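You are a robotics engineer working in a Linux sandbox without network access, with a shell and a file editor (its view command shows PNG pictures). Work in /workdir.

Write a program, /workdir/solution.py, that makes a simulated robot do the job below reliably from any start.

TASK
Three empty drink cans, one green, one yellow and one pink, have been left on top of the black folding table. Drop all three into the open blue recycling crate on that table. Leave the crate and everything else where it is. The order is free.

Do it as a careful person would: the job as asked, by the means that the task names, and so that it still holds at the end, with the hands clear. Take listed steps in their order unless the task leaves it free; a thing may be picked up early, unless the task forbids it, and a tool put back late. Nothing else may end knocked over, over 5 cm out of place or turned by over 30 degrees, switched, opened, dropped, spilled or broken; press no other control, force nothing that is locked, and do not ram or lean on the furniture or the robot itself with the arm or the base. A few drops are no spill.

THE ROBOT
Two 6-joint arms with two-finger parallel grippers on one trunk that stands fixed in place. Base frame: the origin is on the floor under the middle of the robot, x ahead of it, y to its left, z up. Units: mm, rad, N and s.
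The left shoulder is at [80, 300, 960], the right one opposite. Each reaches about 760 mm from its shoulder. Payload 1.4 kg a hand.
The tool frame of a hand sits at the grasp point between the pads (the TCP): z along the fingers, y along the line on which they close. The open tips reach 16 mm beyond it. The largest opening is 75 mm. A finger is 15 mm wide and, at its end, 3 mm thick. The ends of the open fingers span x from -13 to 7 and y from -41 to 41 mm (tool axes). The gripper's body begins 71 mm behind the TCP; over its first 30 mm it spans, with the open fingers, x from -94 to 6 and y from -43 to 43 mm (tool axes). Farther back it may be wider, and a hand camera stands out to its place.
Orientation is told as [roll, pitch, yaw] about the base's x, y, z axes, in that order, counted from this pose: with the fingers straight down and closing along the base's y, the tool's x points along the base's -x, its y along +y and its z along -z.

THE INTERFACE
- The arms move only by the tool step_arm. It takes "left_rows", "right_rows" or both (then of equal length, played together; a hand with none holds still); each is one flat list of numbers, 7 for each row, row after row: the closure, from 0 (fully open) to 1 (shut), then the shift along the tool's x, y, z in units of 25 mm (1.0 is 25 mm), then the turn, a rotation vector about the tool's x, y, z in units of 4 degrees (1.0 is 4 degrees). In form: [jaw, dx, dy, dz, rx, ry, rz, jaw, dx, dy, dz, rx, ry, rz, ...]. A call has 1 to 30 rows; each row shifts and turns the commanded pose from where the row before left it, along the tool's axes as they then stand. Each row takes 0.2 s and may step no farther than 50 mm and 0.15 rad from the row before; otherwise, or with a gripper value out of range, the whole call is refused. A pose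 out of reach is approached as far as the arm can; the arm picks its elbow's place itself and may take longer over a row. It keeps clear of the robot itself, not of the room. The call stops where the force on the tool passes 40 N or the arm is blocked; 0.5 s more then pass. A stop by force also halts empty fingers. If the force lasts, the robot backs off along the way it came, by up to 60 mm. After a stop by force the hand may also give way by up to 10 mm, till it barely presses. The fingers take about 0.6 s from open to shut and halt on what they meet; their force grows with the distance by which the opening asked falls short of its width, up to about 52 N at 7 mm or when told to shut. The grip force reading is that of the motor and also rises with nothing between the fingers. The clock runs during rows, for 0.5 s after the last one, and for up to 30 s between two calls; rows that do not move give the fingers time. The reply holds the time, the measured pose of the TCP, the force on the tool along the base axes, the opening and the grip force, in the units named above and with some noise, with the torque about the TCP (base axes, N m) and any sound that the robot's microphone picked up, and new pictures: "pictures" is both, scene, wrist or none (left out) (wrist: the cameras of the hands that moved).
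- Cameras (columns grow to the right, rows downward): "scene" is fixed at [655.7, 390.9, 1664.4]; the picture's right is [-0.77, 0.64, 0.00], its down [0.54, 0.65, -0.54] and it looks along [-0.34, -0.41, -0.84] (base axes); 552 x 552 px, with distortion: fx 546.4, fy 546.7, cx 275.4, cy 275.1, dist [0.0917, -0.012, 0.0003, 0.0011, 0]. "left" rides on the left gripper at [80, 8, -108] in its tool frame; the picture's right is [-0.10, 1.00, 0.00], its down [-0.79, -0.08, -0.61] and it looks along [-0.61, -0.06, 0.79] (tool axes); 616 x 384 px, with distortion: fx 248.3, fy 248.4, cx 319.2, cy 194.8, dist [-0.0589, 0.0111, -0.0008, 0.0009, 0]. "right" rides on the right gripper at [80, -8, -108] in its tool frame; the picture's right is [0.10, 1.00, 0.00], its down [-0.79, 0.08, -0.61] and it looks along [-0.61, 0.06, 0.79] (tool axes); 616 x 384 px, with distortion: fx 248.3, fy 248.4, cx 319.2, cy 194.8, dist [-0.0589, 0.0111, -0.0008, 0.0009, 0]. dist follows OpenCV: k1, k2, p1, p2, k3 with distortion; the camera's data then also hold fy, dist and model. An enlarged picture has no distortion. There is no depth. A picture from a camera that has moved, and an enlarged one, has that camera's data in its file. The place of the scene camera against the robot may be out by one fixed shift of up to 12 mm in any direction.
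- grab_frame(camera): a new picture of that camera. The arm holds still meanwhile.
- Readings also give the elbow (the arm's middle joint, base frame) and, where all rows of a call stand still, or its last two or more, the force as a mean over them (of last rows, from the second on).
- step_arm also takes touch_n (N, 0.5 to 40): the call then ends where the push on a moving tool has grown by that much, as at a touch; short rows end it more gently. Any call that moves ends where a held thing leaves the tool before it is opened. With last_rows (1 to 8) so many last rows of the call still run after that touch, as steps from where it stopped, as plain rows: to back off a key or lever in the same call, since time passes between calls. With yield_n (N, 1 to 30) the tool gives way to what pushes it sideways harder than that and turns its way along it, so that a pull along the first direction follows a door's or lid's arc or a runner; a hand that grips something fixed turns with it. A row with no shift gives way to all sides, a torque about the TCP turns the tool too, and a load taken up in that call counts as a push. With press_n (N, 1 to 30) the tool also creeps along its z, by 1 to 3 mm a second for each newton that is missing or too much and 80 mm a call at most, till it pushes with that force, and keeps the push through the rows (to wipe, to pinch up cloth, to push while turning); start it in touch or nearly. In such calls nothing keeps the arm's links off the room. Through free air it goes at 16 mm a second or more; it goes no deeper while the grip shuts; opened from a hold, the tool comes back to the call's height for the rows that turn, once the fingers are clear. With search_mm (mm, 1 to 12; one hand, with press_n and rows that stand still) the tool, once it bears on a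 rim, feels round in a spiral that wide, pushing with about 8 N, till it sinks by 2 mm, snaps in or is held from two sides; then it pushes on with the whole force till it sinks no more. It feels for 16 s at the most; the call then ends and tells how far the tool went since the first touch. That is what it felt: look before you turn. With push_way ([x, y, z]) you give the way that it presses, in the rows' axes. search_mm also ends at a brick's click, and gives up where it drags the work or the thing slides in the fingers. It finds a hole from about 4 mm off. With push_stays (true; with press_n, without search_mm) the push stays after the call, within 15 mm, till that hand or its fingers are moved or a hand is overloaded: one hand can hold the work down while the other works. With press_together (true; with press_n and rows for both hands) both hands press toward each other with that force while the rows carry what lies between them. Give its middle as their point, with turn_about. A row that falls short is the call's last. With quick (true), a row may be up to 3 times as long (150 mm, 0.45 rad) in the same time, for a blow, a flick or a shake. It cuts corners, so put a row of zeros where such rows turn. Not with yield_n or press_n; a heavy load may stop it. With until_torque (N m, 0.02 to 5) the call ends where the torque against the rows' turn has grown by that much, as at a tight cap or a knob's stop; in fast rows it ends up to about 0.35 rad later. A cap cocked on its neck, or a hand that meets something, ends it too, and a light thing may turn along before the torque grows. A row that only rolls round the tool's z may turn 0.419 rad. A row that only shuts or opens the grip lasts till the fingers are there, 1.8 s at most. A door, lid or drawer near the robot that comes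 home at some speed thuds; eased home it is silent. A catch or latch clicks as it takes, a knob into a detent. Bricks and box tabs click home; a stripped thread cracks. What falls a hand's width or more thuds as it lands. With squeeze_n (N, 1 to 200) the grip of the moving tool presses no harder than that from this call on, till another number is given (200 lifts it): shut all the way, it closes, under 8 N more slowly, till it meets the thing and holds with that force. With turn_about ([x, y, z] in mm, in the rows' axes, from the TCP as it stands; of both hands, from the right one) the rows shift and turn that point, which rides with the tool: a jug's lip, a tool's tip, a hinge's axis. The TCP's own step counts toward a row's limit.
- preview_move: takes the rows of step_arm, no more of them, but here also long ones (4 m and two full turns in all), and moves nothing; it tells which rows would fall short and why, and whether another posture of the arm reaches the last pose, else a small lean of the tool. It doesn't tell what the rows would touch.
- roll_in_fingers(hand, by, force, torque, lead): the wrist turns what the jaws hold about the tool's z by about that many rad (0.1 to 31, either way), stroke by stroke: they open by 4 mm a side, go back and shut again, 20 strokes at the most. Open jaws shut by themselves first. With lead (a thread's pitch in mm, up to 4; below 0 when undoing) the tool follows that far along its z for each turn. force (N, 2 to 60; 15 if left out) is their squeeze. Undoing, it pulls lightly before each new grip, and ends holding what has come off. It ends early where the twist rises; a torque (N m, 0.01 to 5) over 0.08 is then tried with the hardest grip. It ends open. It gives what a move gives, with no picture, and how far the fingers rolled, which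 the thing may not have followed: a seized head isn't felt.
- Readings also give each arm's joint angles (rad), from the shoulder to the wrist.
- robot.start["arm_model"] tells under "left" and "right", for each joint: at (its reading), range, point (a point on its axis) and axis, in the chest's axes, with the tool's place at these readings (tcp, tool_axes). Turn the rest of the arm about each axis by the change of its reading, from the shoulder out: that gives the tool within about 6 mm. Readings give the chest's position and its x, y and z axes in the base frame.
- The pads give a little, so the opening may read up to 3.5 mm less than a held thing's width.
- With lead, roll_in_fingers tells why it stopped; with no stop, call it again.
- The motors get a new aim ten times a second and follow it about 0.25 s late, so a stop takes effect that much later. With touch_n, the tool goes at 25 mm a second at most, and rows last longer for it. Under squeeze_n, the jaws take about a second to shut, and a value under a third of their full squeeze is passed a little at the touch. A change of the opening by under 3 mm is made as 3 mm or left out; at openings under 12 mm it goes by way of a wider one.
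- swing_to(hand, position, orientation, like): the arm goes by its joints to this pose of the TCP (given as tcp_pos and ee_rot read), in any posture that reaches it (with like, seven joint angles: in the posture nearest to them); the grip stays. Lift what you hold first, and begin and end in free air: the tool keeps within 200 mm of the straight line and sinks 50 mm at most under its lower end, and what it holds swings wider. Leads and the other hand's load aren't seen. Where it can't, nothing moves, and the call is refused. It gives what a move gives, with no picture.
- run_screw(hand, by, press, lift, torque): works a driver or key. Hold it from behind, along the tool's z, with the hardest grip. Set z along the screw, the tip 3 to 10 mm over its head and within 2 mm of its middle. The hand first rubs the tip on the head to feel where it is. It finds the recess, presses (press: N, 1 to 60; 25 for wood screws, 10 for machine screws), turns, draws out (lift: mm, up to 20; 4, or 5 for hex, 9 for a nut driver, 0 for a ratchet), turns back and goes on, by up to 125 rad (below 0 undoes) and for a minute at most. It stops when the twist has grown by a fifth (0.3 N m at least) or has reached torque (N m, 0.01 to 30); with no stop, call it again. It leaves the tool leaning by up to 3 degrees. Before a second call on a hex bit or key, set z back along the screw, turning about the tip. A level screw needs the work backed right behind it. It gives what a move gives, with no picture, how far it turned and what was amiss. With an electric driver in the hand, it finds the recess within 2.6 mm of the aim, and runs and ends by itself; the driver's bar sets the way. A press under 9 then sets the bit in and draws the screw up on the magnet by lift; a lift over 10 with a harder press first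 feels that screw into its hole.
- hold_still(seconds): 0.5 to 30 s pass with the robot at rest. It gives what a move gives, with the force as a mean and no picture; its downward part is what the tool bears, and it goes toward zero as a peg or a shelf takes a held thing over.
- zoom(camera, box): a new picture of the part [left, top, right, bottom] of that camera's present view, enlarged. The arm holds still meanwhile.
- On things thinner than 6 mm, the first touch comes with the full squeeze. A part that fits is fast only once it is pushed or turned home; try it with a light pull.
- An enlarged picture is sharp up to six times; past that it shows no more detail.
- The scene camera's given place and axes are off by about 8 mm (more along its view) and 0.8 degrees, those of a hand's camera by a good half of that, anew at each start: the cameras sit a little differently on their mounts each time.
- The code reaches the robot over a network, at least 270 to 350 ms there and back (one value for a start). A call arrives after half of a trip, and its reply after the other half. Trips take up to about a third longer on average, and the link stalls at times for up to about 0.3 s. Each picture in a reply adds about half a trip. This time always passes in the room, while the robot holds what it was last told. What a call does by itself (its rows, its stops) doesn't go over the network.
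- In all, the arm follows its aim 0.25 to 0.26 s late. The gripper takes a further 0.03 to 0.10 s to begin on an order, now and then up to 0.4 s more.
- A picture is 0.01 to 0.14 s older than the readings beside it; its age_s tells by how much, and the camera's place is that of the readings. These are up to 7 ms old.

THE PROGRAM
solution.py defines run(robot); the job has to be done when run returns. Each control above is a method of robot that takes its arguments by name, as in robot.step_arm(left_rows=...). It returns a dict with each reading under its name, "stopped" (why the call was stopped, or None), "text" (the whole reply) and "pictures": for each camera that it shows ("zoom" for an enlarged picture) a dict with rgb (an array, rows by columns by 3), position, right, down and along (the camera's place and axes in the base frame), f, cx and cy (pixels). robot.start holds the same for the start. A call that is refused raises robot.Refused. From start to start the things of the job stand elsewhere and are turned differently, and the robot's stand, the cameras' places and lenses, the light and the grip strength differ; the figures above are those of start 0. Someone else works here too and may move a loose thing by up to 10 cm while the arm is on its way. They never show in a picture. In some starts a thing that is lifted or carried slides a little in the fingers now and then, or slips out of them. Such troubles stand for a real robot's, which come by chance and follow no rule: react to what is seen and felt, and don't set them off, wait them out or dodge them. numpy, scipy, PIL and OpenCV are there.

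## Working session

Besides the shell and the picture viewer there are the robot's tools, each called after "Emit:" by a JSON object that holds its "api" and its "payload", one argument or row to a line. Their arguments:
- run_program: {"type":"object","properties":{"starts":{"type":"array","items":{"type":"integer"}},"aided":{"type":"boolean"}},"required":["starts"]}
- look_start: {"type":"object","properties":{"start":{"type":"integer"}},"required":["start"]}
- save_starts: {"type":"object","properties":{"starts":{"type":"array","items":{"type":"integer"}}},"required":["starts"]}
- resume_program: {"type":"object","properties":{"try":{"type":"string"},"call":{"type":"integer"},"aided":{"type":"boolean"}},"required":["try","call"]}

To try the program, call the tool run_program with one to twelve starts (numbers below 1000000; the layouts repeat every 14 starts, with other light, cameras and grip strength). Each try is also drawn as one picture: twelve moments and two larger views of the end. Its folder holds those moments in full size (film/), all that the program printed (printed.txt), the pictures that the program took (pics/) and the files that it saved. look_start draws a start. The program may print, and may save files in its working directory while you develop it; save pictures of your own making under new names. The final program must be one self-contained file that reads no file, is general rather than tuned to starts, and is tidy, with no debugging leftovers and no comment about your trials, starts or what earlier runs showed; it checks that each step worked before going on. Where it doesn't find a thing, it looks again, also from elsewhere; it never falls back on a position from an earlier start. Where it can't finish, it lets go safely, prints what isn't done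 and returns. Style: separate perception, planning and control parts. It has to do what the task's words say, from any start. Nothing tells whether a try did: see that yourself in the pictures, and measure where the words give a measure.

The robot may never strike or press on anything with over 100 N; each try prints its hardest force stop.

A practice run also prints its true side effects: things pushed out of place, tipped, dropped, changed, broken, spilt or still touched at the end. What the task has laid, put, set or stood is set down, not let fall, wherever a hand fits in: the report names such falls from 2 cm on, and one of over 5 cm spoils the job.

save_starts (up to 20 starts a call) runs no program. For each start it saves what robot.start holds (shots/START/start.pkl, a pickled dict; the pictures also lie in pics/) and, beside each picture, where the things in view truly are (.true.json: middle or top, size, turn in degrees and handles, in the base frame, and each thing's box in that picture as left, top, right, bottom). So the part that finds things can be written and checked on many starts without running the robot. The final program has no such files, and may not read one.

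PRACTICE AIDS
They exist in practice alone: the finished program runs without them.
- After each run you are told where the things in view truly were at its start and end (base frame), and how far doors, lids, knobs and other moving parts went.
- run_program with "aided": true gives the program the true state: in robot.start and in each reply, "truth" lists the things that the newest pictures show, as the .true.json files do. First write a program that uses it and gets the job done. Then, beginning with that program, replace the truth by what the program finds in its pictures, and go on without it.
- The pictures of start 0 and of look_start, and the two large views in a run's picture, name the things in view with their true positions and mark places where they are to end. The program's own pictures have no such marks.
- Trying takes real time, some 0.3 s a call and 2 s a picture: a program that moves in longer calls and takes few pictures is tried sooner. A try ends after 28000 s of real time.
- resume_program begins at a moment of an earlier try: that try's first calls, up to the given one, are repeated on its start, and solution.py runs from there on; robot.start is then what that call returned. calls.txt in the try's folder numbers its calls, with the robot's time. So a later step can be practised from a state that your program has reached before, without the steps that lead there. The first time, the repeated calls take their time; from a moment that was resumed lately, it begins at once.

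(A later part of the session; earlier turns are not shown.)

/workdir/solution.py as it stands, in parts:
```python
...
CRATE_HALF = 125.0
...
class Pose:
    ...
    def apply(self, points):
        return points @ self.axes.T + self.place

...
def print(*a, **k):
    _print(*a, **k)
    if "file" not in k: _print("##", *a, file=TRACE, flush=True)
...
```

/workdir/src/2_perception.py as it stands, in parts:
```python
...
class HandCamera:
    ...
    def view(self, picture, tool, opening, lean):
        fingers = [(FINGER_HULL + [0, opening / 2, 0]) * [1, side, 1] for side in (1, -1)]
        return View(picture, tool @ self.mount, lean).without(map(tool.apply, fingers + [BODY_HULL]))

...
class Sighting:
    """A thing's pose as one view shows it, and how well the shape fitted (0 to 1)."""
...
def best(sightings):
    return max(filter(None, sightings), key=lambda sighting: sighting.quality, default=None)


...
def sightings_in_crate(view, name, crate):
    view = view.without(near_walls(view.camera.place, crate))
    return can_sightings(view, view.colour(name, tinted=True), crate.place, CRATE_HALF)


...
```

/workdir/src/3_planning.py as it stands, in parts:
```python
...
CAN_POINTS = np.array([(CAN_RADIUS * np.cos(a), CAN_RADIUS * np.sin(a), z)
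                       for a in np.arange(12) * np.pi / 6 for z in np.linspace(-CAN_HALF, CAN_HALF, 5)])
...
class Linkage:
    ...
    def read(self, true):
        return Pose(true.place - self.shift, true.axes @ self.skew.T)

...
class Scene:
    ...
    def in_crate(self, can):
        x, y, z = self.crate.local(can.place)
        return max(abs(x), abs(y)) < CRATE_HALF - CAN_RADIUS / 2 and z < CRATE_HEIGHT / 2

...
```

```bash
cd /workdir && cat src/3_planning.py src/4_control.py
```

```text
# -------------------------------------------------------------------- planning

DOWN_AXES = np.diag([-1.0, 1.0, -1.0])
GRIP_HEIGHT = 25.0              # the TCP above a standing can's middle
GRIP_SHORT = 6.0                # the TCP short of a lying can's axis
STANDOFFS = (150.0, 70.0, 30.0, 0.0)
CARRY_Z = FLOOR_Z + 2 * CAN_HALF + 30     # a carried can clears the rim and standing cans
DROPS = (6.0, 18.0, 30.0, 42.0, 72.0)     # heights over the crate's floor at which to let go
AMPLE_GAP = 22.0
TRUNK_X, TRUNK_Z = 140.0, 920.0           # the front and the top of the robot's own beam

CAN_POINTS = np.array([(CAN_RADIUS * np.cos(a), CAN_RADIUS * np.sin(a), z)
                       for a in np.arange(12) * np.pi / 6 for z in np.linspace(-CAN_HALF, CAN_HALF, 5)])
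HAND_EYE = np.array([80.0, 0.0, -108.0])
# The open gripper as balls (x, y, z, radius): its fingers, its body and its camera.
HAND_BALLS = np.array(
    [(x, side * y, z, 2) for side in (1, -1)
     for xs, y, z in (((-11, 5), 39, 14), ((-18, 5), 40, 0), ((-28, -10, 6), 41, -16),
                      ((-40, -16, 7), 46, -32), ((-50, -20, 8), 51, -47)) for x in xs]
    + [(x, y, -76, 12) for x in (-82, -55, -28, -2) for y in (-50, -17, 17, 50)]
    + [(*HAND_EYE, 26)], float)
# Poses (x, y, z, heading, lean) from which the left hand looks round; the first is its home.
LOOKOUTS = ((245, 270, 1060, -0.3, 0.39), (370, 140, 1050, -0.6, 0.3), (260, 330, 1050, 0.35, 0.33),
            (440, 300, 1020, -1.0, 0.33), (460, 250, 1040, -0.1, 0.33), (230, 230, 1010, -0.5, 0.03))


def hand_axes(heading, lean):
    """Tool axes with the fingers leaning from straight down toward a heading."""
    return Rotation.from_euler("yz", [-lean, heading]).as_matrix() @ DOWN_AXES


def backed(hand, by):
    return hand.shifted(-by * hand.z)


def follow(hand, can_then, can_now):
    """A hand's pose at a can, carried along to where the can is now."""
    axis = can_now.z * np.sign(can_now.z @ can_then.z)
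    return hand.turned(swing(can_then.z, axis), can_then.place).shifted(can_now.place - can_then.place)


def lowest(can):
    """The point straight under a can's middle at the height of its lowest edge."""
    return can.place - UP * (CAN_HALF * abs(can.z[2]) + CAN_RADIUS * np.hypot(*can.z[:2]))


def landed(can):
    return can.shifted(UP * (FLOOR_Z - lowest(can)[2]))


class Linkage:
    """Where a hand can go, and how its true pose differs from its readings."""

    def __init__(self, hand):
        self.side = 1 if hand == "left" else -1
        self.shoulder = np.array([60.0, 300.0 * self.side, 960.0])
        self.shift, self.skew = np.zeros(3), np.eye(3)

    def true(self, read):
        return Pose(read.place + self.shift, read.axes @ self.skew)

    def read(self, true):
        return Pose(true.place - self.shift, true.axes @ self.skew.T)

    def bearing(self, place):
        return np.arctan2(place[1] - self.shoulder[1], place[0] - self.shoulder[0])

    def lookout(self, index):
        x, y, z, heading, lean = LOOKOUTS[index]
        return self.true(Pose(np.array([x, y * self.side, z], float), hand_axes(heading * self.side, lean)))

    def reaches(self, pose):
        """Whether the elbow, the wrist and the roll stay within their ranges at a pose."""
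        upper, fore, fore_bend, wrist_link = 264.0, 252.2, 0.24, 74.0
        pose = self.read(pose)
        wrist = pose.apply(np.array([-44.0, 0.0, -166.3])) - self.shoulder
        out = unit(wrist * [1, 1, 0])
        side = np.cross(UP, out)
        front = unit(np.cross(pose.z, side))
        link = np.cross(side, front)
        joint = wrist - wrist_link * link - 20 * out
        span = np.linalg.norm(joint)
        if not 140 < span < 500 or front @ pose.axes[:, 0] > -np.cos(1.95):
            return False
        elbow = np.arccos((span ** 2 - upper ** 2 - fore ** 2) / (2 * upper * fore))
        shoulder = np.arctan2(joint @ out, joint[2]) - np.arctan2(fore * np.sin(elbow), upper + fore * np.cos(elbow))
        return abs(np.pi - np.arctan2(link @ out, -link[2]) - shoulder - elbow - fore_bend) < 1.46

    def raised(self, hand, foot, height):
        """The hand lifted until `foot` is at a height, leaning out about it where it needs more reach."""
        side = unit(np.cross(UP, foot - self.shoulder))
        poses = (hand.turned(turn(-side * lean), foot).shifted(UP * (height - foot[2]))
                 for lean in np.radians(np.arange(0, 26, 5)))
        return next(filter(self.reaches, poses), None)


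def column_gap(sideways, above):
    """Distance to a solid from the distances beyond its side and beyond its end."""
    return np.hypot(np.maximum(sideways, 0), np.maximum(above, 0)) + np.minimum(np.maximum(sideways, above), 0)


@dataclass
class Scene:
    """The crate, the cans that have been found (by colour), and poses at which a can met something."""
    crate: Pose
    cans: dict = field(default_factory=dict)
    blocked: list = field(default_factory=list)

    def in_crate(self, can):
        x, y, z = self.crate.local(can.place)
        return max(abs(x), abs(y)) < CRATE_HALF - CAN_RADIUS / 2 and z < CRATE_HEIGHT / 2

    def neighbours(self, name):
        """The other cans on the table that are close to a can."""
        return [other for other, can in self.cans.items() if other != name and not self.in_crate(can)
                and np.linalg.norm(can.place - self.cans[name].place) < 160]

    def move_crate(self, crate):
        motion = turned_like(crate, self.crate) @ self.crate.inverse()
        self.cans = {name: motion @ can if self.in_crate(can) else can for name, can in self.cans.items()}
        self.crate = motion @ self.crate

    def gap(self, points, handled):
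        """Distance of points from the crate's walls, the robot's beam and all cans but the handled one."""
        local = self.crate.local(points)
        corner = abs(local[..., :2]) - (CRATE_HALF - CRATE_CORNER)
        wall = abs(column_gap(corner[..., 0], corner[..., 1]) - CRATE_CORNER + CRATE_WALL / 2) - CRATE_WALL / 2
        gaps = [column_gap(wall, local[..., 2] - CRATE_HEIGHT / 2),
                column_gap(points[..., 0] - TRUNK_X, points[..., 2] - TRUNK_Z)]
        for can in [can for name, can in self.cans.items() if name != handled] + self.blocked:
            local = can.local(points)
            gaps.append(column_gap(np.hypot(local[..., 0], local[..., 1]) - CAN_RADIUS, abs(local[..., 2]) - CAN_HALF))
        return np.min(gaps, 0)

    def hand_gap(self, balls, handled):
        """The room that is left round a hand whose balls are at these points."""
        gaps = np.minimum(self.gap(balls, handled), 2 * (balls[..., 2] - FLOOR_Z))
        return (gaps - HAND_BALLS[:, 3]).min(-1)


@dataclass
class Plan:
    """A pose of the hand at a can, the same raised to carrying height, and how good that is."""
    hand: Pose
    raised: Pose
    score: float


def approach_room(scene, name, hand):
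    """The gap that is left round a hand on its way in to a grasp, up to an ample one."""
    balls = np.array([backed(hand, standoff).apply(HAND_BALLS[:, :3]) for standoff in STANDOFFS])
    return min(scene.hand_gap(balls, name).min(), AMPLE_GAP)


def plan_grasp(scene, name, linkage):
    """The best reachable grasp across a can, or None. Room for the hand and a free view of the can count most."""
    can = scene.cans[name]
    standing = stands(can)
    leans, ideal = (np.arange(15, 51, 3), 27) if standing else (np.arange(0, 36, 5), 5)
    swerves = np.arange(-60, 61, 10) if standing else np.arange(-180, 180, 20)
    plans = []
    for swerve, lean, side in itertools.product(swerves, leans, (1, -1)):
        z = hand_axes(linkage.bearing(can.place) + np.radians(swerve), np.radians(lean))[:, 2]
        y = side * unit(np.cross(z, can.z))
        hand = Pose(can.place + (GRIP_HEIGHT * can.z if standing else -GRIP_SHORT * z),
                    np.column_stack([np.cross(y, z), y, z]))
        outside = backed(hand, STANDOFFS[0])
        raised = linkage.reaches(hand) and linkage.reaches(outside) and linkage.raised(hand, lowest(can), CARRY_Z)
        room = approach_room(scene, name, hand) if raised else 0
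        if room > 0:
            sight_lines = np.linspace(can.place, [hand.apply(HAND_EYE), outside.apply(HAND_EYE)], 8)[2:6]
            hidden = max(0.6 * CAN_RADIUS - scene.gap(sight_lines, name).min(), 0)
            twist = np.degrees(np.linalg.norm(rotvec(hand.axes @ hand_axes(linkage.bearing(can.place), 0).T)))
            plans.append(Plan(hand, raised, room - 0.5 * hidden - 0.25 * abs(lean - ideal) - 0.06 * twist))
    return max(plans, key=lambda plan: plan.score, default=None)


def plan_release(scene, name, linkage, hand, held):
    """The best reachable pose in which to let go of a held can just over the crate's floor, or None.

    Places toward the corners are preferred, as they leave room for the other cans.
    """
    slots = np.array(list(itertools.product(np.arange(-60, 61, 10), repeat=2)))
    places = scene.crate.apply(np.pad(slots, ((0, 0), (0, 1))))
    liking = 0.25 * abs(slots).min(1) - 0.04 * np.linalg.norm((places - hand.place)[:, :2], axis=1)
    options = []
    for swerve, lean, drop in itertools.product(np.arange(-75, 76, 15), np.arange(0, 51, 5), DROPS):
        axes = hand_axes(linkage.bearing(scene.crate.place) + np.radians(swerve), np.radians(lean))
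        can = Pose(np.zeros(3), axes) @ held
        tilt = np.degrees(np.arccos(min(abs(can.z[2]), 1)))
        if 30 < tilt < 55:
            continue
        tcps = places * [1, 1, 0] + UP * (FLOOR_Z + drop) - lowest(can)
        gaps = np.minimum(scene.hand_gap(tcps[:, None] + HAND_BALLS[:, :3] @ axes.T, name),
                          scene.gap(tcps[:, None] + can.apply(CAN_POINTS), name).min(1))
        cost = 0.01 * drop * (drop + 10) + 0.5 * min(tilt, 90 - tilt) + 0.05 * abs(swerve)
        scores = np.minimum(gaps, AMPLE_GAP) + liking - cost
        options += [(score, tcp, axes) for score, tcp, gap in zip(scores, tcps, gaps) if gap > 4]
    for score, tcp, axes in sorted(options, key=lambda option: -option[0]):
        release = Pose(tcp, axes)
        raised = linkage.reaches(release) and linkage.raised(release, lowest(release @ held), CARRY_Z)
        if raised:
            return Plan(release, raised, score)
    return None


# --------------------------------------------------------------------- control

FREE_STEP, CARRY_STEP, FINE_STEP = 40.0, 25.0, 10.0     # mm for each row
TURN_STEP = 0.12
SHIFT_UNIT, TURN_UNIT = 25.0, np.radians(4)
MAX_ROWS = 30
STILL = [np.zeros(6)]
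SQUEEZE = 10.0                  # N: firm on an empty can without denting it
# How far a hand's axes may be off: as read, once aligned with the crate, and with a can close by.
READ_LEAN, ROUGH_LEAN, FINE_LEAN = 0.07, 0.045, 0.025


class Setback(Exception):
    """A step did not work out; the job looks round and goes on from what it finds."""


def rows_between(start, goal, step):
    """Rows of step_arm, without their closure, for a straight move."""
    way = start.local(goal.place)
    spin = rotvec(start.axes.T @ goal.axes)
    count = int(max(1, np.ceil(np.linalg.norm(way) / step), np.ceil(np.linalg.norm(spin) / TURN_STEP)))
    return [np.r_[way @ turn(spin * k / count) / SHIFT_UNIT, spin / TURN_UNIT] / count for k in range(count)]


class Arm:
    """One arm with its gripper and its camera. Poses are true ones, as far as they are known."""

    def __init__(self, robot, hand):
        self.robot, self.hand = robot, hand
        self.linkage = Linkage(hand)
        self.closure = 0.0
        self.lean = READ_LEAN
        self.note(robot.start)
        self.camera = HandCamera(hand, robot.start["pictures"][hand], self.read)
        self.note_picture(robot.start)

    def note(self, reply):
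        axes = Rotation.from_euler("xyz", reply[f"{self.hand}_ee_rot"]).as_matrix() @ DOWN_AXES
        self.read = Pose(np.array(reply[f"{self.hand}_tcp_pos"], float), axes)
        self.opening = reply[f"{self.hand}_opening"]

    def note_picture(self, reply):
        self.picture = reply["pictures"][self.hand]
        self.read = self.camera.tool_reading(self.picture)
        if self.opening > FULL_OPENING - 1 and len(self.camera.gradients) < 8:
            self.camera.calibrate(self.picture)

    @property
    def pose(self):
        return self.linkage.true(self.read)

    @property
    def holding(self):
        return self.closure > 0 and 1.6 * LID_RADIUS < self.opening < 2 * CAN_RADIUS + 4

    def view(self):
        """The last picture, placed by what is now known of the hand's pose."""
        return self.camera.view(self.picture, self.pose, self.opening, self.lean)

    def look(self):
        self.note_picture(self.robot.grab_frame(camera=self.hand))
        return self.view()

    def align(self, seen, true, lean):
        """Corrects the hand's pose so that a landmark, seen at one pose, comes to lie at its true one."""
        pose = true @ seen.inverse() @ self.pose
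        self.linkage.shift, self.linkage.skew = pose.place - self.read.place, self.read.axes.T @ pose.axes
        self.lean = min(self.lean, lean)

    def play(self, rows, **options):
        """Runs rows and tells why they were stopped, if they were."""
        for first in range(0, len(rows), MAX_ROWS):
            flat = [float(value) for row in rows[first:first + MAX_ROWS] for value in (self.closure, *row)]
            try:
                reply = self.robot.step_arm(**{f"{self.hand}_rows": flat}, **options)
            except self.robot.Refused as refusal:
                raise Setback(f"the {self.hand} arm refused a move: {refusal}") from refusal
            self.note(reply)
            if reply["stopped"]:
                return reply["stopped"]
        return None

    def move(self, goal, step=FREE_STEP, within=None):
        """Moves in a straight line, then makes up for the joints' lag until it is `within` so many mm."""
        for _ in range(3):
            stopped = self.play(rows_between(self.read, self.linkage.read(goal), step) + STILL)
            if stopped:
                raise Setback(f"the {self.hand} arm was stopped: {stopped}")
            miss = np.linalg.norm(self.pose.place - goal.place)
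            if within is None or miss < within:
                return
        if miss > within + 10:
            raise Setback(f"the {self.hand} hand stays {miss:.0f} mm short of its aim")

    def lower(self, goal):
        """Takes a held can slowly down to a pose, and tells whether it got there."""
        for _ in range(2):
            if self.play(rows_between(self.read, self.linkage.read(goal), FINE_STEP * 0.7) + STILL):
                break
            if np.linalg.norm(self.pose.place - goal.place) < 4:
                break
        return self.pose.place[2] < goal.place[2] + 15

    def grip(self):
        self.closure = 1.0
        self.play(STILL * 2, squeeze_n=SQUEEZE)

    def release(self):
        self.closure = 0.0
        self.play(STILL * 2)

    def put_back(self, raised, grasp):
        """Sets a held can down where it was taken from, and lets go in any case."""
        try:
            self.move(self.linkage.raised(self.pose, self.pose.place, raised.place[2]) or self.pose, CARRY_STEP)
            self.move(raised, CARRY_STEP, within=4)
            self.lower(grasp)
        finally:
            self.release()

    def withdraw(self):
        """Takes the empty hand up out of everything's way, and then home."""
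        if self.pose.place[2] < CARRY_Z + 40:
            above = self.linkage.raised(self.pose, self.pose.place, CARRY_Z + 50)
            self.move(above or backed(self.pose, STANDOFFS[0]), CARRY_STEP)
        self.closure = 0.0
        home = self.linkage.lookout(0)
        if np.linalg.norm(self.pose.place - home.place) > 20 or self.pose.z @ home.z < 0.995:
            self.move(home)
```

```bash
cd /workdir && cat src/5_job.py
```

```text
# ------------------------------------------------------------------------- job

MAX_ROUNDS = 14
MAX_IDLE_ROUNDS = 3
MAX_LOOKS = 20
MAX_AIMS = 8
SURE = 0.8                      # the trust in a sighting at which the search for a can ends


class Job:
    """Surveys the table, brings one can to the crate, and again, until all are seen in the crate."""

    def __init__(self, robot):
        self.robot = robot
        self.arms = [Arm(robot, hand) for hand in HANDS]
        self.scene = None
        self.released = {}                                  # where cans were let go, in the crate's frame
        self.decoys = {name: [] for name in COLOURS}        # places at which a close look showed no can
        self.attempts = dict.fromkeys(COLOURS, 0)

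    def run(self):
        left, idle_rounds = COLOURS, 0
        for round_ in range(MAX_ROUNDS + 1):
            try:
                self.survey()
                left = [name for name in COLOURS
                        if name not in self.scene.cans or not self.scene.in_crate(self.scene.cans[name])]
                if not left or round_ == MAX_ROUNDS:
                    break
                choice = self.choose(left)
                if choice:
                    self.bring(*choice)
                else:
                    idle_rounds += 1
                    if idle_rounds == MAX_IDLE_ROUNDS:
                        break
            except Setback as setback:
                print(f"Setback: {setback}.")
        for name in left:
            found = self.scene and name in self.scene.cans
            print(f"Not done: the {name} can {'could not be brought to the crate' if found else 'was not found'}.")
        if not left:
            print("All three cans are in the crate.")

    def scene_view(self):
        return View(self.robot.grab_frame(camera="scene")["pictures"]["scene"])

    def survey(self):
        """Takes the hands home and finds the crate and the cans anew."""
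        for arm in self.arms:
            arm.withdraw()
        scene_view, hand_views = self.scene_view(), [arm.look() for arm in self.arms]
        crate = find_crate(scene_view)
        if crate.quality < SEEN:
            crate = best(map(find_crate, hand_views))
        if crate.quality < SEEN:
            raise Setback("the crate is not to be seen")
        self.scene = Scene(on_table(crate) if self.scene is None else turned_like(on_table(crate), self.scene.crate))
        for arm, view in zip(self.arms, hand_views):
            if arm.lean == READ_LEAN:
                self.align_with_crate(arm, find_crate(view, self.scene.crate.place, 90), SEEN)
        found = {name: [] for name in COLOURS}
        for views in self.views_round(scene_view):
            for name, view in itertools.product(COLOURS, views):
                found[name] += [(self.trust(name, sighting), sighting.pose) for sighting in self.sightings(name, view)]
            likeliest = {name: max(found[name], key=lambda pair: pair[0]) for name in COLOURS if found[name]}
            self.scene.cans = {name: pose for name, (_, pose) in likeliest.items()}
            if sum(trust > SURE for trust, _ in likeliest.values()) == len(COLOURS):
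                break

    def views_round(self, scene_view):
        """The views from home and then, for as long as more are asked for, one from each other lookout."""
        yield [scene_view] + [anchored(arm.view(), self.scene.crate) for arm in self.arms]
        for index, arm in itertools.product(range(1, len(LOOKOUTS)), self.arms):
            arm.move(arm.linkage.lookout(index))
            view = anchored(arm.look(), self.scene.crate)
            arm.withdraw()
            yield [view]

    def align_with_crate(self, arm, sighting, least_quality):
        if sighting.quality > least_quality:
            arm.align(turned_like(sighting.pose, self.scene.crate), self.scene.crate, ROUGH_LEAN)

    def sightings(self, name, view):
        """Where a view shows a can: on the table by its shape, or in the crate, where its label is enough.

        A can in the crate whose shape doesn't show is taken to be where it was let go.
        """
        crate = self.scene.crate
        yield from filter(credible, can_sightings(view, view.colour(name)))
        if label_in_crate(view, name, crate) > SEEN_AREA:
            assumed = Sighting(crate @ self.released[name], 0.5, view) if name in self.released else Sighting(crate, 0, view)
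            can = best([assumed] + [sighting for sighting in sightings_in_crate(view, name, crate)
                                    if self.scene.in_crate(sighting.pose)])
            yield Sighting(can.pose, 0.5 + 0.3 * can.quality, view)

    def trust(self, name, sighting):
        """Steep views place a can best, and other things pass more easily for a lying can."""
        can = sighting.pose
        steepness = unit(sighting.view.camera.place - can.place)[2]
        lying = not stands(can) and not self.scene.in_crate(can)
        doubted = any(np.linalg.norm(place - can.place) < 40 for place in self.decoys[name])
        return sighting.quality + 0.4 * steepness - 0.15 * lying - 0.3 * doubted

    def choose(self, names):
        """The arm and the can with the most promising grasp, or None."""
        options = []
        for name, arm in itertools.product(names, self.arms):
            plan = name in self.scene.cans and plan_grasp(self.scene, name, arm.linkage)
            if plan:
                distance = np.linalg.norm(plan.hand.place - arm.linkage.shoulder)
                options.append((plan.score - 0.03 * distance - 8 * self.attempts[name], (arm, name)))
        return max(options, key=lambda option: option[0])[1] if options else None

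    def bring(self, arm, name):
        """Takes one can to the crate. If that fails with the can still in hand, it is put back."""
        self.attempts[name] += 1
        raised = self.close_in(arm, name)
        held = arm.pose.inverse() @ self.scene.cans[name]
        way_back = (arm.linkage.read(raised), arm.read)
        arm.grip()
        if not arm.holding:
            arm.release()
            raise Setback(f"the fingers missed the {name} can")
        try:
            arm.move(raised, CARRY_STEP, within=8)
            self.deliver(arm, name, held)
        finally:
            if arm.holding:
                arm.put_back(*map(arm.linkage.true, way_back))

    def watch_can(self, arm, name, last, close):
        """Looks for a can near its last pose. An upright can also tells the hand which way is up.

        From `close` by the fingers hide much, so a poorer fit will do if it is where it should be.
        Returns the can's pose, or None, and how far (mm) the look was from what was expected.
        """
        view = arm.look()
        others = [self.scene.cans[other] for other in self.scene.neighbours(name)]
        in_front = [can.apply(CAN_POINTS) for can in others if (can.place - last.place) @ (view.camera.place - last.place) > 0]
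        sighting = track_can(view.without(in_front), name, last)
        can = sighting.pose
        surprise = np.linalg.norm(can.place - last.place) + 200 * np.linalg.norm(np.cross(can.z, last.z))
        if not (credible(sighting) or (sighting.quality > GLIMPSED and surprise < 12 and close)):
            return None, np.inf
        if can.z[2] > np.cos(0.08 + arm.lean):
            place = np.r_[can.place[:2], REST_Z + CAN_HALF]
            arm.align(can, Pose(place, swing(can.z, unit(can.z + 2 * UP)) @ can.axes),
                      FINE_LEAN if surprise < 12 else ROUGH_LEAN)
            can = Pose(place, swing(can.z, UP) @ can.axes)
        return can, surprise

    def watch_neighbours(self, arm, name):
        """Places the cans next to the handled one by the same picture, so that the gaps between them are right."""
        for other in self.scene.neighbours(name):
            sighting = track_can(arm.view(), other, self.scene.cans[other])
            if credible(sighting):
                self.scene.cans[other] = sighting.pose

    def plan_approach(self, arm, name):
        """A grasp for a can, unless a neighbour that hasn't been tried yet had better go first."""
        plan = plan_grasp(self.scene, name, arm.linkage)
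        if plan is None:
            raise Setback(f"no grasp for the {name} can")
        for other in self.scene.neighbours(name):
            rival = not self.attempts[other] and plan_grasp(self.scene, other, arm.linkage)
            if rival and rival.score > plan.score + 8:
                raise Setback(f"the {other} can is in the way of the {name} one")
        return plan

    def close_in(self, arm, name):
        """Brings the open fingers round a can stage by stage, looking at each. Returns the pose to lift it to.

        The fingers pass the can's top only after two looks from just outside have shown it at rest.
        """
        plan, misses = None, 0
        for _ in range(MAX_LOOKS):
            last = self.scene.cans[name]
            if plan is None:
                plan, planned, stage, looks = self.plan_approach(arm, name), last, 0, 0
                room = approach_room(self.scene, name, plan.hand)
            aim, inside = follow(plan.hand, planned, last), stage > 1
            arm.move(backed(aim, STANDOFFS[stage]), FINE_STEP if inside else FREE_STEP, within=4 if stage else None)
            can, surprise = self.watch_can(arm, name, last, inside)
            if can is None:
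                misses += 1
                if misses > 2:
                    self.decoys[name].append(last.place)
                    raise Setback(f"the {name} can is not where it was")
                stage, looks = max(stage - 1, 0), 0
                continue
            self.scene.cans[name] = can
            looks += 1
            if not inside:
                self.watch_neighbours(arm, name)
            grasp = follow(plan.hand, planned, can)
            miss = abs(backed(grasp, STANDOFFS[stage]).local(arm.pose.place))
            moved = np.linalg.norm(can.place - planned.place) > 25 or abs(can.z @ planned.z) < 0.95
            if moved or (not inside and approach_room(self.scene, name, grasp) < room - 7):
                if inside:
                    arm.move(backed(aim, STANDOFFS[1]), FINE_STEP)
                plan = None
            elif inside and miss[1] > 7:
                stage, looks = 1, 0
            elif surprise < 12 and (stage == 0 or (miss[1] < 2.5 and max(miss) < 7 and (inside or looks > 1))):
                if stage == len(STANDOFFS) - 1:
                    return plan.raised.shifted(can.place - planned.place)
                stage, looks = stage + 1, 0
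        raise Setback(f"the hand did not settle on the {name} can")

    def crate_stayed(self):
        """Whether the scene camera shows the crate where it was. If not, the scene follows it."""
        sighting = find_crate(self.scene_view(), self.scene.crate.place, 140)
        crate = turned_like(on_table(sighting), self.scene.crate)
        corner = np.array([CRATE_HALF, CRATE_HALF, 0])
        moved = max(np.linalg.norm(crate.apply(side * corner) - self.scene.crate.apply(side * corner)) for side in (1, -1))
        if sighting.quality > SEEN and moved > 12:
            self.scene.move_crate(crate)
            return False
        return True

    def take_aim(self, arm, name, held):
        """Looks at the held can and at the crate under it, and aligns the hand with the crate.

        Returns the can's pose in the hand, and whether the hand is over the crate as planned.
        """
        view = arm.look()
        can = loose_can(view, name, arm.pose @ held)
        if can.quality > SEEN:
            held = arm.pose.inverse() @ can.pose
        if not self.crate_stayed():
            return held, False
        view = view.without([(arm.pose @ held).apply(CAN_POINTS * 1.1)])
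        spread = [15, 15, 4, view.lean / 2, view.lean / 2, 0.03]
        self.align_with_crate(arm, refine_crate(view, self.scene.crate, spread), GLIMPSED)
        return held, True

    def deliver(self, arm, name, held):
        """Carries a can over a free place in the crate, checks the aim by sight, lowers it and lets go."""
        checked = False
        for _ in range(MAX_AIMS):
            plan = plan_release(self.scene, name, arm.linkage, arm.pose, held)
            if plan is None:
                raise Setback("no free place in the crate within reach")
            aimed = checked and np.linalg.norm(plan.raised.place - arm.pose.place) < 45
            arm.move(plan.raised, CARRY_STEP)
            if aimed:
                arrived = arm.lower(plan.hand)
                if not arm.holding:
                    break
                if not arrived:
                    self.scene.blocked.append(arm.pose @ held)
                elif self.crate_stayed() or self.scene.in_crate(arm.pose @ held):
                    arm.release()
                    self.released[name] = self.scene.crate.inverse() @ landed(arm.pose @ held)
                    return
                arm.move(plan.raised, CARRY_STEP)
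            held, checked = self.take_aim(arm, name, held)
        raise Setback(f"the {name} can " + ("found no way into the crate" if arm.holding else "slipped out"))


def run(robot):
    Job(robot).run()
```

```bash
cd /workdir && cp -r src tmp/src_013 && python - <<'EOF'
import re
def sub(path, old, new):
    s = open(path).read()
    assert s.count(old) == 1, (path, old, s.count(old))
    open(path, "w").write(s.replace(old, new))
L="src/3_planning.py"; J="src/5_job.py"; P="src/2_perception.py"
sub(L, "(np.arange(0, 36, 5), 5)", "(np.arange(0, 51, 5), 5)")
sub(J, """            assumed = Sighting(crate @ self.released[name], 0.5, view) if name in self.released else Sighting(crate, 0, view)
            can = best([assumed] + [sighting for sighting in sightings_in_crate(view, name, crate)
                                    if self.scene.in_crate(sighting.pose)])
""", """            shapes = [seen for seen in sightings_in_crate(view, name, crate) if self.scene.in_crate(seen.pose)]
            let_go = Sighting(crate @ self.released[name], 0.5, view) if name in self.released else None
            can = best([let_go, *shapes, Sighting(crate, 0.0, view)])
""")
sub(J, """        in_front = [can.apply(CAN_POINTS) for can in others if (can.place - last.place) @ (view.camera.place - last.place) > 0]
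""", """        to_eye = view.camera.place - last.place
        in_front = [can.apply(CAN_POINTS) for can in others if (can.place - last.place) @ to_eye > 0]
""")
sub(J, """        corner = np.array([CRATE_HALF, CRATE_HALF, 0])
        moved = max(np.linalg.norm(crate.apply(side * corner) - self.scene.crate.apply(side * corner)) for side in (1, -1))
""", """        corners = np.array([(CRATE_HALF, CRATE_HALF, 0), (-CRATE_HALF, -CRATE_HALF, 0)])
        moved = np.linalg.norm(crate.apply(corners) - self.scene.crate.apply(corners), axis=1).max()
""")
sub(J, "The fingers pass the can's top only after two looks from just outside have shown it at rest.",
       "The fingers pass the can's top only after two looks from just outside agree on where it is.")
EOF
./build.sh && awk 'length > 120 {print FILENAME": "FNR": "length}' solution.py; python -m pyflakes solution.py 2>&1 | head; python - <<'EOF'
import ast,re
src=open('/workdir/solution.py').read()
t=ast.parse(src)
names=set()
for n in ast.walk(t):
    if isinstance(n,(ast.FunctionDef,ast.ClassDef)): names.add(n.name)
for n in t.body:
    if isinstance(n,ast.Assign):
        for x in ast.walk(n.targets[0]):
            if isinstance(x,ast.Name): names.add(x.id)
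for k in sorted(names):
    c=len(re.findall(r'\b'+re.escape(k)+r'\b',src))
    if c<2: print('unused',k)
EOF
grep -n "open(\|print(" solution.py; ls /workdir /workdir/pics | head -30; wc -l solution.py
```

```text
python3.13: No module named pyflakes
unused __matmul__
946:                print(f"Setback: {setback}.")
949:            print(f"Not done: the {name} can {'could not be brought to the crate' if found else 'was not found'}.")
951:            print("All three cans are in the crate.")
/workdir:
build.sh
pics
runs
shots
solution.py
src
src_old
start0
tmp

/workdir/pics:
1172 solution.py
```

Emit:
{"api": "run_program", "payload": {
  "starts": [100,101,102,103,104,105,106,107,108,109,110,111]
}}

```text
start 100: the program ran to its end; ended at 141 s after 85 calls; force stops 0; side effects: none; picture: runs/014_start100/film.png
truly, at the start (base frame, mm): empty can middle [359.0, -332.0, 805.0], turned -154.0 degrees; recycling crate top [510.0, 6.0, 744.0], turned 174.0 degrees; empty can middle [527.0, -255.0, 805.0], turned -121.0 degrees; empty can middle [377.0, 206.0, 801.0], turned -76.0 degrees; tray middle [441.0, -370.0, 750.0], turned -90.0 degrees; bunch of bananas middle [520.0, 430.0, 773.0], turned -90.0 degrees; recycling crate middle [510.0, 6.0, 790.0], turned 174.0 degrees
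truly, at the end (base frame, mm): empty can middle [451.0, -44.0, 805.0], turned -112.0 degrees; recycling crate top [510.0, 6.0, 744.0], turned 174.0 degrees; empty can middle [569.0, -52.0, 805.0], turned -98.0 degrees; empty can middle [454.0, 63.0, 805.0], turned -96.0 degrees; tray middle [441.0, -370.0, 750.0], turned -90.0 degrees; bunch of bananas middle [520.0, 430.0, 773.0], turned -90.0 degrees
truly, parts that move: kitchen trash can lid turns from 0 (shut) to 94 (open) degrees: -0 at the start, -0 to -0 on the way, -0 at the end
All three cans are in the crate.

start 101: the program ran to its end; ended at 155 s after 99 calls; force stops 0; side effects: none; picture: runs/014_start101/film.png
truly, at the start (base frame, mm): empty can middle [399.0, -209.0, 805.0], turned -82.0 degrees; recycling crate top [480.0, 71.0, 744.0], turned 84.0 degrees; empty can middle [564.0, -190.0, 805.0], turned 35.0 degrees; empty can middle [460.0, 281.0, 801.0], turned 148.0 degrees; bunch of bananas middle [520.0, 480.0, 773.0], turned -90.0 degrees; recycling crate middle [480.0, 71.0, 790.0], turned 84.0 degrees; tray middle [480.0, -270.0, 750.0], turned -90.0 degrees
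truly, at the end (base frame, mm): empty can middle [411.0, 13.0, 805.0], turned -56.0 degrees; empty can middle [521.0, 7.0, 805.0], turned 73.0 degrees; empty can middle [421.0, 131.0, 805.0], turned 99.0 degrees; tray middle [480.0, -270.0, 750.0], turned -90.0 degrees; recycling crate middle [480.0, 71.0, 790.0], turned 84.0 degrees
truly, parts that move: kitchen trash can lid turns from 0 (shut) to 94 (open) degrees: -0 at the start, -0 to -0 on the way, -0 at the end
All three cans are in the crate.

start 102: the program ran to its end; ended at 152 s after 93 calls; force stops 0; side effects: none; picture: runs/014_start102/film.png
truly, at the start (base frame, mm): empty can middle [413.0, -225.0, 805.0], turned 41.0 degrees; recycling crate top [523.0, 77.0, 744.0], turned -178.0 degrees; empty can middle [481.0, -332.0, 805.0], turned -56.0 degrees; empty can middle [337.0, 209.0, 801.0], turned 93.0 degrees; bunch of bananas middle [470.0, 480.0, 773.0], turned -90.0 degrees; tray middle [481.0, -320.0, 750.0], turned -90.0 degrees; recycling crate middle [523.0, 77.0, 790.0], turned -178.0 degrees
truly, at the end (base frame, mm): empty can middle [458.0, 17.0, 805.0], turned 61.0 degrees; recycling crate top [523.0, 77.0, 744.0], turned -178.0 degrees; empty can middle [585.0, 35.0, 805.0], turned -9.0 degrees; empty can middle [469.0, 128.0, 805.0], turned 69.0 degrees; tray middle [481.0, -320.0, 750.0], turned -90.0 degrees; bunch of bananas middle [470.0, 480.0, 773.0], turned -90.0 degrees; recycling crate middle [523.0, 77.0, 790.0], turned -178.0 degrees
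truly, parts that move: kitchen trash can lid turns from 0 (shut) to 94 (open) degrees: -0 at the start, -0 to -0 on the way, -0 at the end
All three cans are in the crate.

start 103: the program ran to its end; ended at 157 s after 96 calls; force stops 0; side effects: none; picture: runs/014_start103/film.png
truly, at the start (base frame, mm): empty can middle [490.0, -320.0, 805.0], turned 133.0 degrees; recycling crate top [571.0, -41.0, 744.0], turned -82.0 degrees; empty can middle [631.0, -293.0, 805.0], turned 131.0 degrees; empty can middle [437.0, 156.0, 801.0], turned -176.0 degrees; bunch of bananas middle [520.0, 430.0, 773.0], turned -90.0 degrees
truly, at the end (base frame, mm): empty can middle [523.0, -108.0, 805.0], turned -179.0 degrees; empty can middle [644.0, -73.0, 805.0], turned -179.0 degrees; empty can middle [503.0, 9.0, 805.0], turned 170.0 degrees; bunch of bananas middle [520.0, 430.0, 773.0], turned -90.0 degrees
All three cans are in the crate.

start 104: the program ran to its end; ended at 160 s after 91 calls; force stops 0; side effects: none; picture: runs/014_start104/film.png
truly, at the start (base frame, mm): empty can middle [501.0, -269.0, 805.0], turned 54.0 degrees; recycling crate top [478.0, 21.0, 744.0], turned 168.0 degrees; empty can middle [609.0, -247.0, 805.0], turned 38.0 degrees; empty can middle [449.0, 262.0, 801.0], turned 138.0 degrees; bunch of bananas middle [470.0, 480.0, 773.0], turned -90.0 degrees; recycling crate middle [478.0, 21.0, 790.0], turned 168.0 degrees; tray middle [523.0, -320.0, 750.0], turned -90.0 degrees
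truly, at the end (base frame, mm): empty can middle [404.0, -24.0, 805.0], turned 84.0 degrees; recycling crate top [478.0, 21.0, 744.0], turned 168.0 degrees; empty can middle [524.0, -44.0, 805.0], turned 57.0 degrees; empty can middle [436.0, 81.0, 805.0], turned 92.0 degrees; bunch of bananas middle [470.0, 480.0, 773.0], turned -90.0 degrees; tray middle [523.0, -320.0, 750.0], turned -90.0 degrees; recycling crate middle [478.0, 21.0, 790.0], turned 168.0 degrees
All three cans are in the crate.

start 105: the program ran to its end; ended at 145 s after 90 calls; force stops 0; side effects: none; picture: runs/014_start105/film.png
truly, at the start (base frame, mm): empty can middle [428.0, -271.0, 805.0], turned 93.0 degrees; recycling crate top [507.0, 64.0, 744.0], turned -2.0 degrees; empty can middle [573.0, -187.0, 805.0], turned 34.0 degrees; empty can middle [315.0, 235.0, 801.0], turned 133.0 degrees; recycling crate middle [507.0, 64.0, 790.0], turned -2.0 degrees; tray middle [512.0, -320.0, 750.0], turned -90.0 degrees
truly, at the end (base frame, mm): empty can middle [448.0, 6.0, 805.0], turned 137.0 degrees; recycling crate top [507.0, 64.0, 744.0], turned -2.0 degrees; empty can middle [555.0, -7.0, 805.0], turned 60.0 degrees; empty can middle [461.0, 114.0, 805.0], turned 118.0 degrees; tray middle [512.0, -320.0, 750.0], turned -90.0 degrees; bunch of bananas middle [470.0, 480.0, 773.0], turned -90.0 degrees; recycling crate middle [507.0, 64.0, 790.0], turned -2.0 degrees
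truly, parts that move: kitchen trash can lid turns from 0 (shut) to 94 (open) degrees: -0 at the start, -0 to -0 on the way, -0 at the end
All three cans are in the crate.

start 106: the program ran to its end; ended at 149 s after 90 calls; force stops 0; side effects: none; picture: runs/014_start106/film.png
truly, at the start (base frame, mm): empty can middle [462.0, -371.0, 805.0], turned 81.0 degrees; recycling crate top [571.0, -26.0, 744.0], turned 100.0 degrees; empty can middle [558.0, -276.0, 805.0], turned 171.0 degrees; empty can middle [367.0, 107.0, 801.0], turned -40.0 degrees; bunch of bananas middle [470.0, 430.0, 773.0], turned -90.0 degrees; tray middle [473.0, -370.0, 750.0], turned -90.0 degrees; recycling crate middle [571.0, -26.0, 790.0], turned 100.0 degrees
truly, at the end (base frame, mm): empty can middle [517.0, -81.0, 805.0], turned 129.0 degrees; recycling crate top [571.0, -26.0, 744.0], turned 100.0 degrees; empty can middle [622.0, -67.0, 805.0], turned -153.0 degrees; empty can middle [503.0, 25.0, 805.0], turned -38.0 degrees; tray middle [473.0, -370.0, 750.0], turned -90.0 degrees; bunch of bananas middle [470.0, 430.0, 773.0], turned -90.0 degrees
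All three cans are in the crate.

start 107: the program ran to its end; ended at 148 s after 93 calls; force stops 0; side effects: none; picture: runs/014_start107/film.png
truly, at the start (base frame, mm): empty can middle [392.0, -226.0, 805.0], turned 17.0 degrees; recycling crate top [444.0, 22.0, 744.0], turned 157.0 degrees; empty can middle [515.0, -267.0, 805.0], turned 94.0 degrees; empty can middle [413.0, 266.0, 801.0], turned -138.0 degrees; recycling crate middle [444.0, 22.0, 790.0], turned 157.0 degrees; tray middle [430.0, -357.0, 750.0], turned -90.0 degrees
truly, at the end (base frame, mm): empty can middle [378.0, -2.0, 805.0], turned 44.0 degrees; recycling crate top [444.0, 22.0, 744.0], turned 157.0 degrees; empty can middle [468.0, -56.0, 805.0], turned 96.0 degrees; empty can middle [416.0, 96.0, 805.0], turned 164.0 degrees; tray middle [430.0, -357.0, 750.0], turned -90.0 degrees; bunch of bananas middle [470.0, 480.0, 773.0], turned -90.0 degrees; recycling crate middle [444.0, 22.0, 790.0], turned 157.0 degrees
truly, parts that move: kitchen trash can lid turns from 0 (shut) to 94 (open) degrees: -0 at the start, -0 to -0 on the way, -0 at the end
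All three cans are in the crate.

start 108: the program ran to its end; ended at 148 s after 88 calls; force stops 0; side effects: none; picture: runs/014_start108/film.png
truly, at the start (base frame, mm): empty can middle [458.0, -229.0, 805.0], turned -52.0 degrees; recycling crate top [560.0, 27.0, 744.0], turned -177.0 degrees; empty can middle [586.0, -226.0, 805.0], turned 67.0 degrees; empty can middle [520.0, 224.0, 801.0], turned 16.0 degrees; recycling crate middle [560.0, 27.0, 790.0], turned -177.0 degrees; tray middle [530.0, -335.0, 750.0], turned -90.0 degrees
truly, at the end (base frame, mm): empty can middle [500.0, -33.0, 805.0], turned -7.0 degrees; recycling crate top [560.0, 27.0, 744.0], turned -177.0 degrees; empty can middle [620.0, -2.0, 805.0], turned 99.0 degrees; empty can middle [498.0, 79.0, 805.0], turned -15.0 degrees; tray middle [530.0, -335.0, 750.0], turned -90.0 degrees
truly, parts that move: kitchen trash can lid turns from 0 (shut) to 94 (open) degrees: -0 at the start, -0 to -0 on the way, -0 at the end
All three cans are in the crate.

start 109: the program ran to its end; ended at 152 s after 91 calls; force stops 0; side effects: none; picture: runs/014_start109/film.png
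truly, at the start (base frame, mm): empty can middle [435.0, -291.0, 805.0], turned -144.0 degrees; recycling crate top [509.0, -51.0, 744.0], turned 88.0 degrees; empty can middle [547.0, -303.0, 805.0], turned 113.0 degrees; empty can middle [523.0, 197.0, 801.0], turned -1.0 degrees; bunch of bananas middle [520.0, 430.0, 773.0], turned -90.0 degrees; tray middle [480.0, -421.0, 750.0], turned -90.0 degrees; recycling crate middle [509.0, -51.0, 790.0], turned 88.0 degrees
truly, at the end (base frame, mm): empty can middle [445.0, -100.0, 805.0], turned -82.0 degrees; recycling crate top [509.0, -51.0, 744.0], turned 88.0 degrees; empty can middle [564.0, -110.0, 805.0], turned 137.0 degrees; empty can middle [450.0, 9.0, 805.0], turned -21.0 degrees; tray middle [480.0, -421.0, 750.0], turned -90.0 degrees; bunch of bananas middle [520.0, 430.0, 773.0], turned -90.0 degrees
All three cans are in the crate.

start 110: the program ran to its end; ended at 162 s after 102 calls; force stops 0; side effects: none; picture: runs/014_start110/film.png
truly, at the start (base frame, mm): empty can middle [439.0, -383.0, 805.0], turned -112.0 degrees; recycling crate top [416.0, -6.0, 744.0], turned 173.0 degrees; empty can middle [473.0, -260.0, 805.0], turned 156.0 degrees; empty can middle [448.0, 185.0, 801.0], turned -83.0 degrees; tray middle [430.0, -367.0, 750.0], turned -90.0 degrees; recycling crate middle [416.0, -6.0, 790.0], turned 173.0 degrees; bunch of bananas middle [470.0, 480.0, 773.0], turned -90.0 degrees; jar middle [670.0, -347.0, 800.0], turned -90.0 degrees
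truly, at the end (base frame, mm): empty can middle [351.0, -55.0, 805.0], turned -56.0 degrees; recycling crate top [416.0, -6.0, 744.0], turned 173.0 degrees; empty can middle [462.0, -68.0, 805.0], turned -159.0 degrees; empty can middle [478.0, 37.0, 805.0], turned -68.0 degrees; tray middle [430.0, -367.0, 750.0], turned -90.0 degrees; bunch of bananas middle [470.0, 480.0, 773.0], turned -90.0 degrees; recycling crate middle [416.0, -6.0, 790.0], turned 173.0 degrees
All three cans are in the crate.

start 111: the program ran to its end; ended at 145 s after 88 calls; force stops 0; side effects: none; picture: runs/014_start111/film.png
truly, at the start (base frame, mm): empty can middle [452.0, -275.0, 805.0], turned 70.0 degrees; recycling crate top [533.0, 19.0, 744.0], turned -164.0 degrees; empty can middle [558.0, -273.0, 805.0], turned 140.0 degrees; empty can middle [535.0, 252.0, 801.0], turned 161.0 degrees; bunch of bananas middle [570.0, 430.0, 773.0], turned -90.0 degrees; tray middle [530.0, -331.0, 750.0], turned -90.0 degrees; recycling crate middle [533.0, 19.0, 790.0], turned -164.0 degrees
truly, at the end (base frame, mm): empty can middle [498.0, -35.0, 805.0], turned 132.0 degrees; recycling crate top [533.0, 19.0, 744.0], turned -164.0 degrees; empty can middle [616.0, -11.0, 805.0], turned -172.0 degrees; empty can middle [463.0, 57.0, 805.0], turned 138.0 degrees; tray middle [530.0, -331.0, 750.0], turned -90.0 degrees
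truly, parts that move: kitchen trash can lid turns from 0 (shut) to 94 (open) degrees: -0 at the start, -0 to -0 on the way, -0 at the end
All three cans are in the crate.
```

View /workdir/runs/014_start110/film.png

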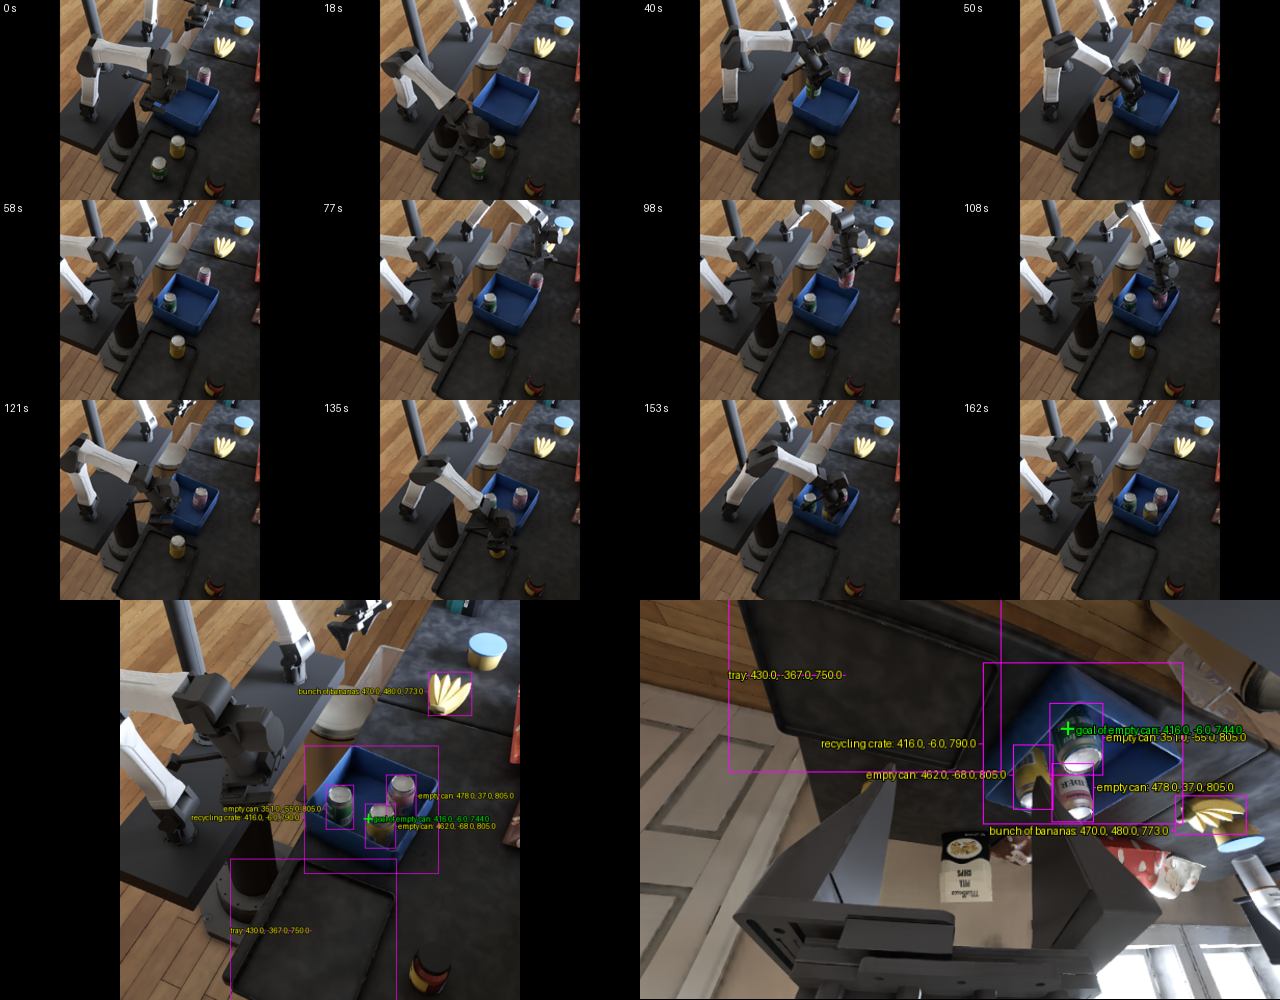

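```bash
cd /workdir && ls runs/014_start110 && for d in runs/014_*; do echo $d $(cat $d/printed.txt); done; head -50 runs/014_start110/calls.txt | cut -c1-200
```

```text
calls.txt
film
film.png
pics
printed.txt
solution.py
runs/014_start100 All three cans are in the crate.
runs/014_start101 All three cans are in the crate.
runs/014_start102 All three cans are in the crate.
runs/014_start103 All three cans are in the crate.
runs/014_start104 All three cans are in the crate.
runs/014_start105 All three cans are in the crate.
runs/014_start106 All three cans are in the crate.
runs/014_start107 All three cans are in the crate.
runs/014_start108 All three cans are in the crate.
runs/014_start109 All three cans are in the crate.
runs/014_start110 All three cans are in the crate.
runs/014_start111 All three cans are in the crate.
1 2.2 s step_arm
2 4.1 s step_arm
3 4.4 s grab_frame
4 4.9 s grab_frame
5 5.5 s grab_frame
6 11.9 s step_arm
7 12.2 s grab_frame
8 13.9 s step_arm
9 14.2 s grab_frame
10 16.1 s step_arm
11 16.5 s grab_frame
12 18.3 s step_arm
13 19.6 s step_arm
14 19.9 s grab_frame
15 21.5 s step_arm
16 21.9 s grab_frame
17 24.3 s step_arm
18 24.7 s grab_frame
19 27.1 s step_arm
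20 28.4 s step_arm
21 28.7 s grab_frame
22 31.0 s step_arm
23 33.4 s step_arm
24 34.6 s step_arm
25 40.0 s step_arm
26 40.3 s grab_frame
27 41.0 s grab_frame
28 44.4 s step_arm
29 49.6 s step_arm
30 51.0 s step_arm
31 51.4 s grab_frame
32 53.1 s step_arm
33 55.2 s step_arm
34 57.6 s step_arm
35 58.0 s grab_frame
36 58.5 s grab_frame
37 59.1 s grab_frame
38 64.8 s step_arm
39 65.2 s grab_frame
40 67.1 s step_arm
41 68.4 s step_arm
42 68.8 s grab_frame
43 71.8 s step_arm
44 72.1 s grab_frame
45 73.7 s step_arm
46 74.0 s grab_frame
47 75.8 s step_arm
48 77.1 s step_arm
49 77.5 s grab_frame
50 79.1 s step_arm
```

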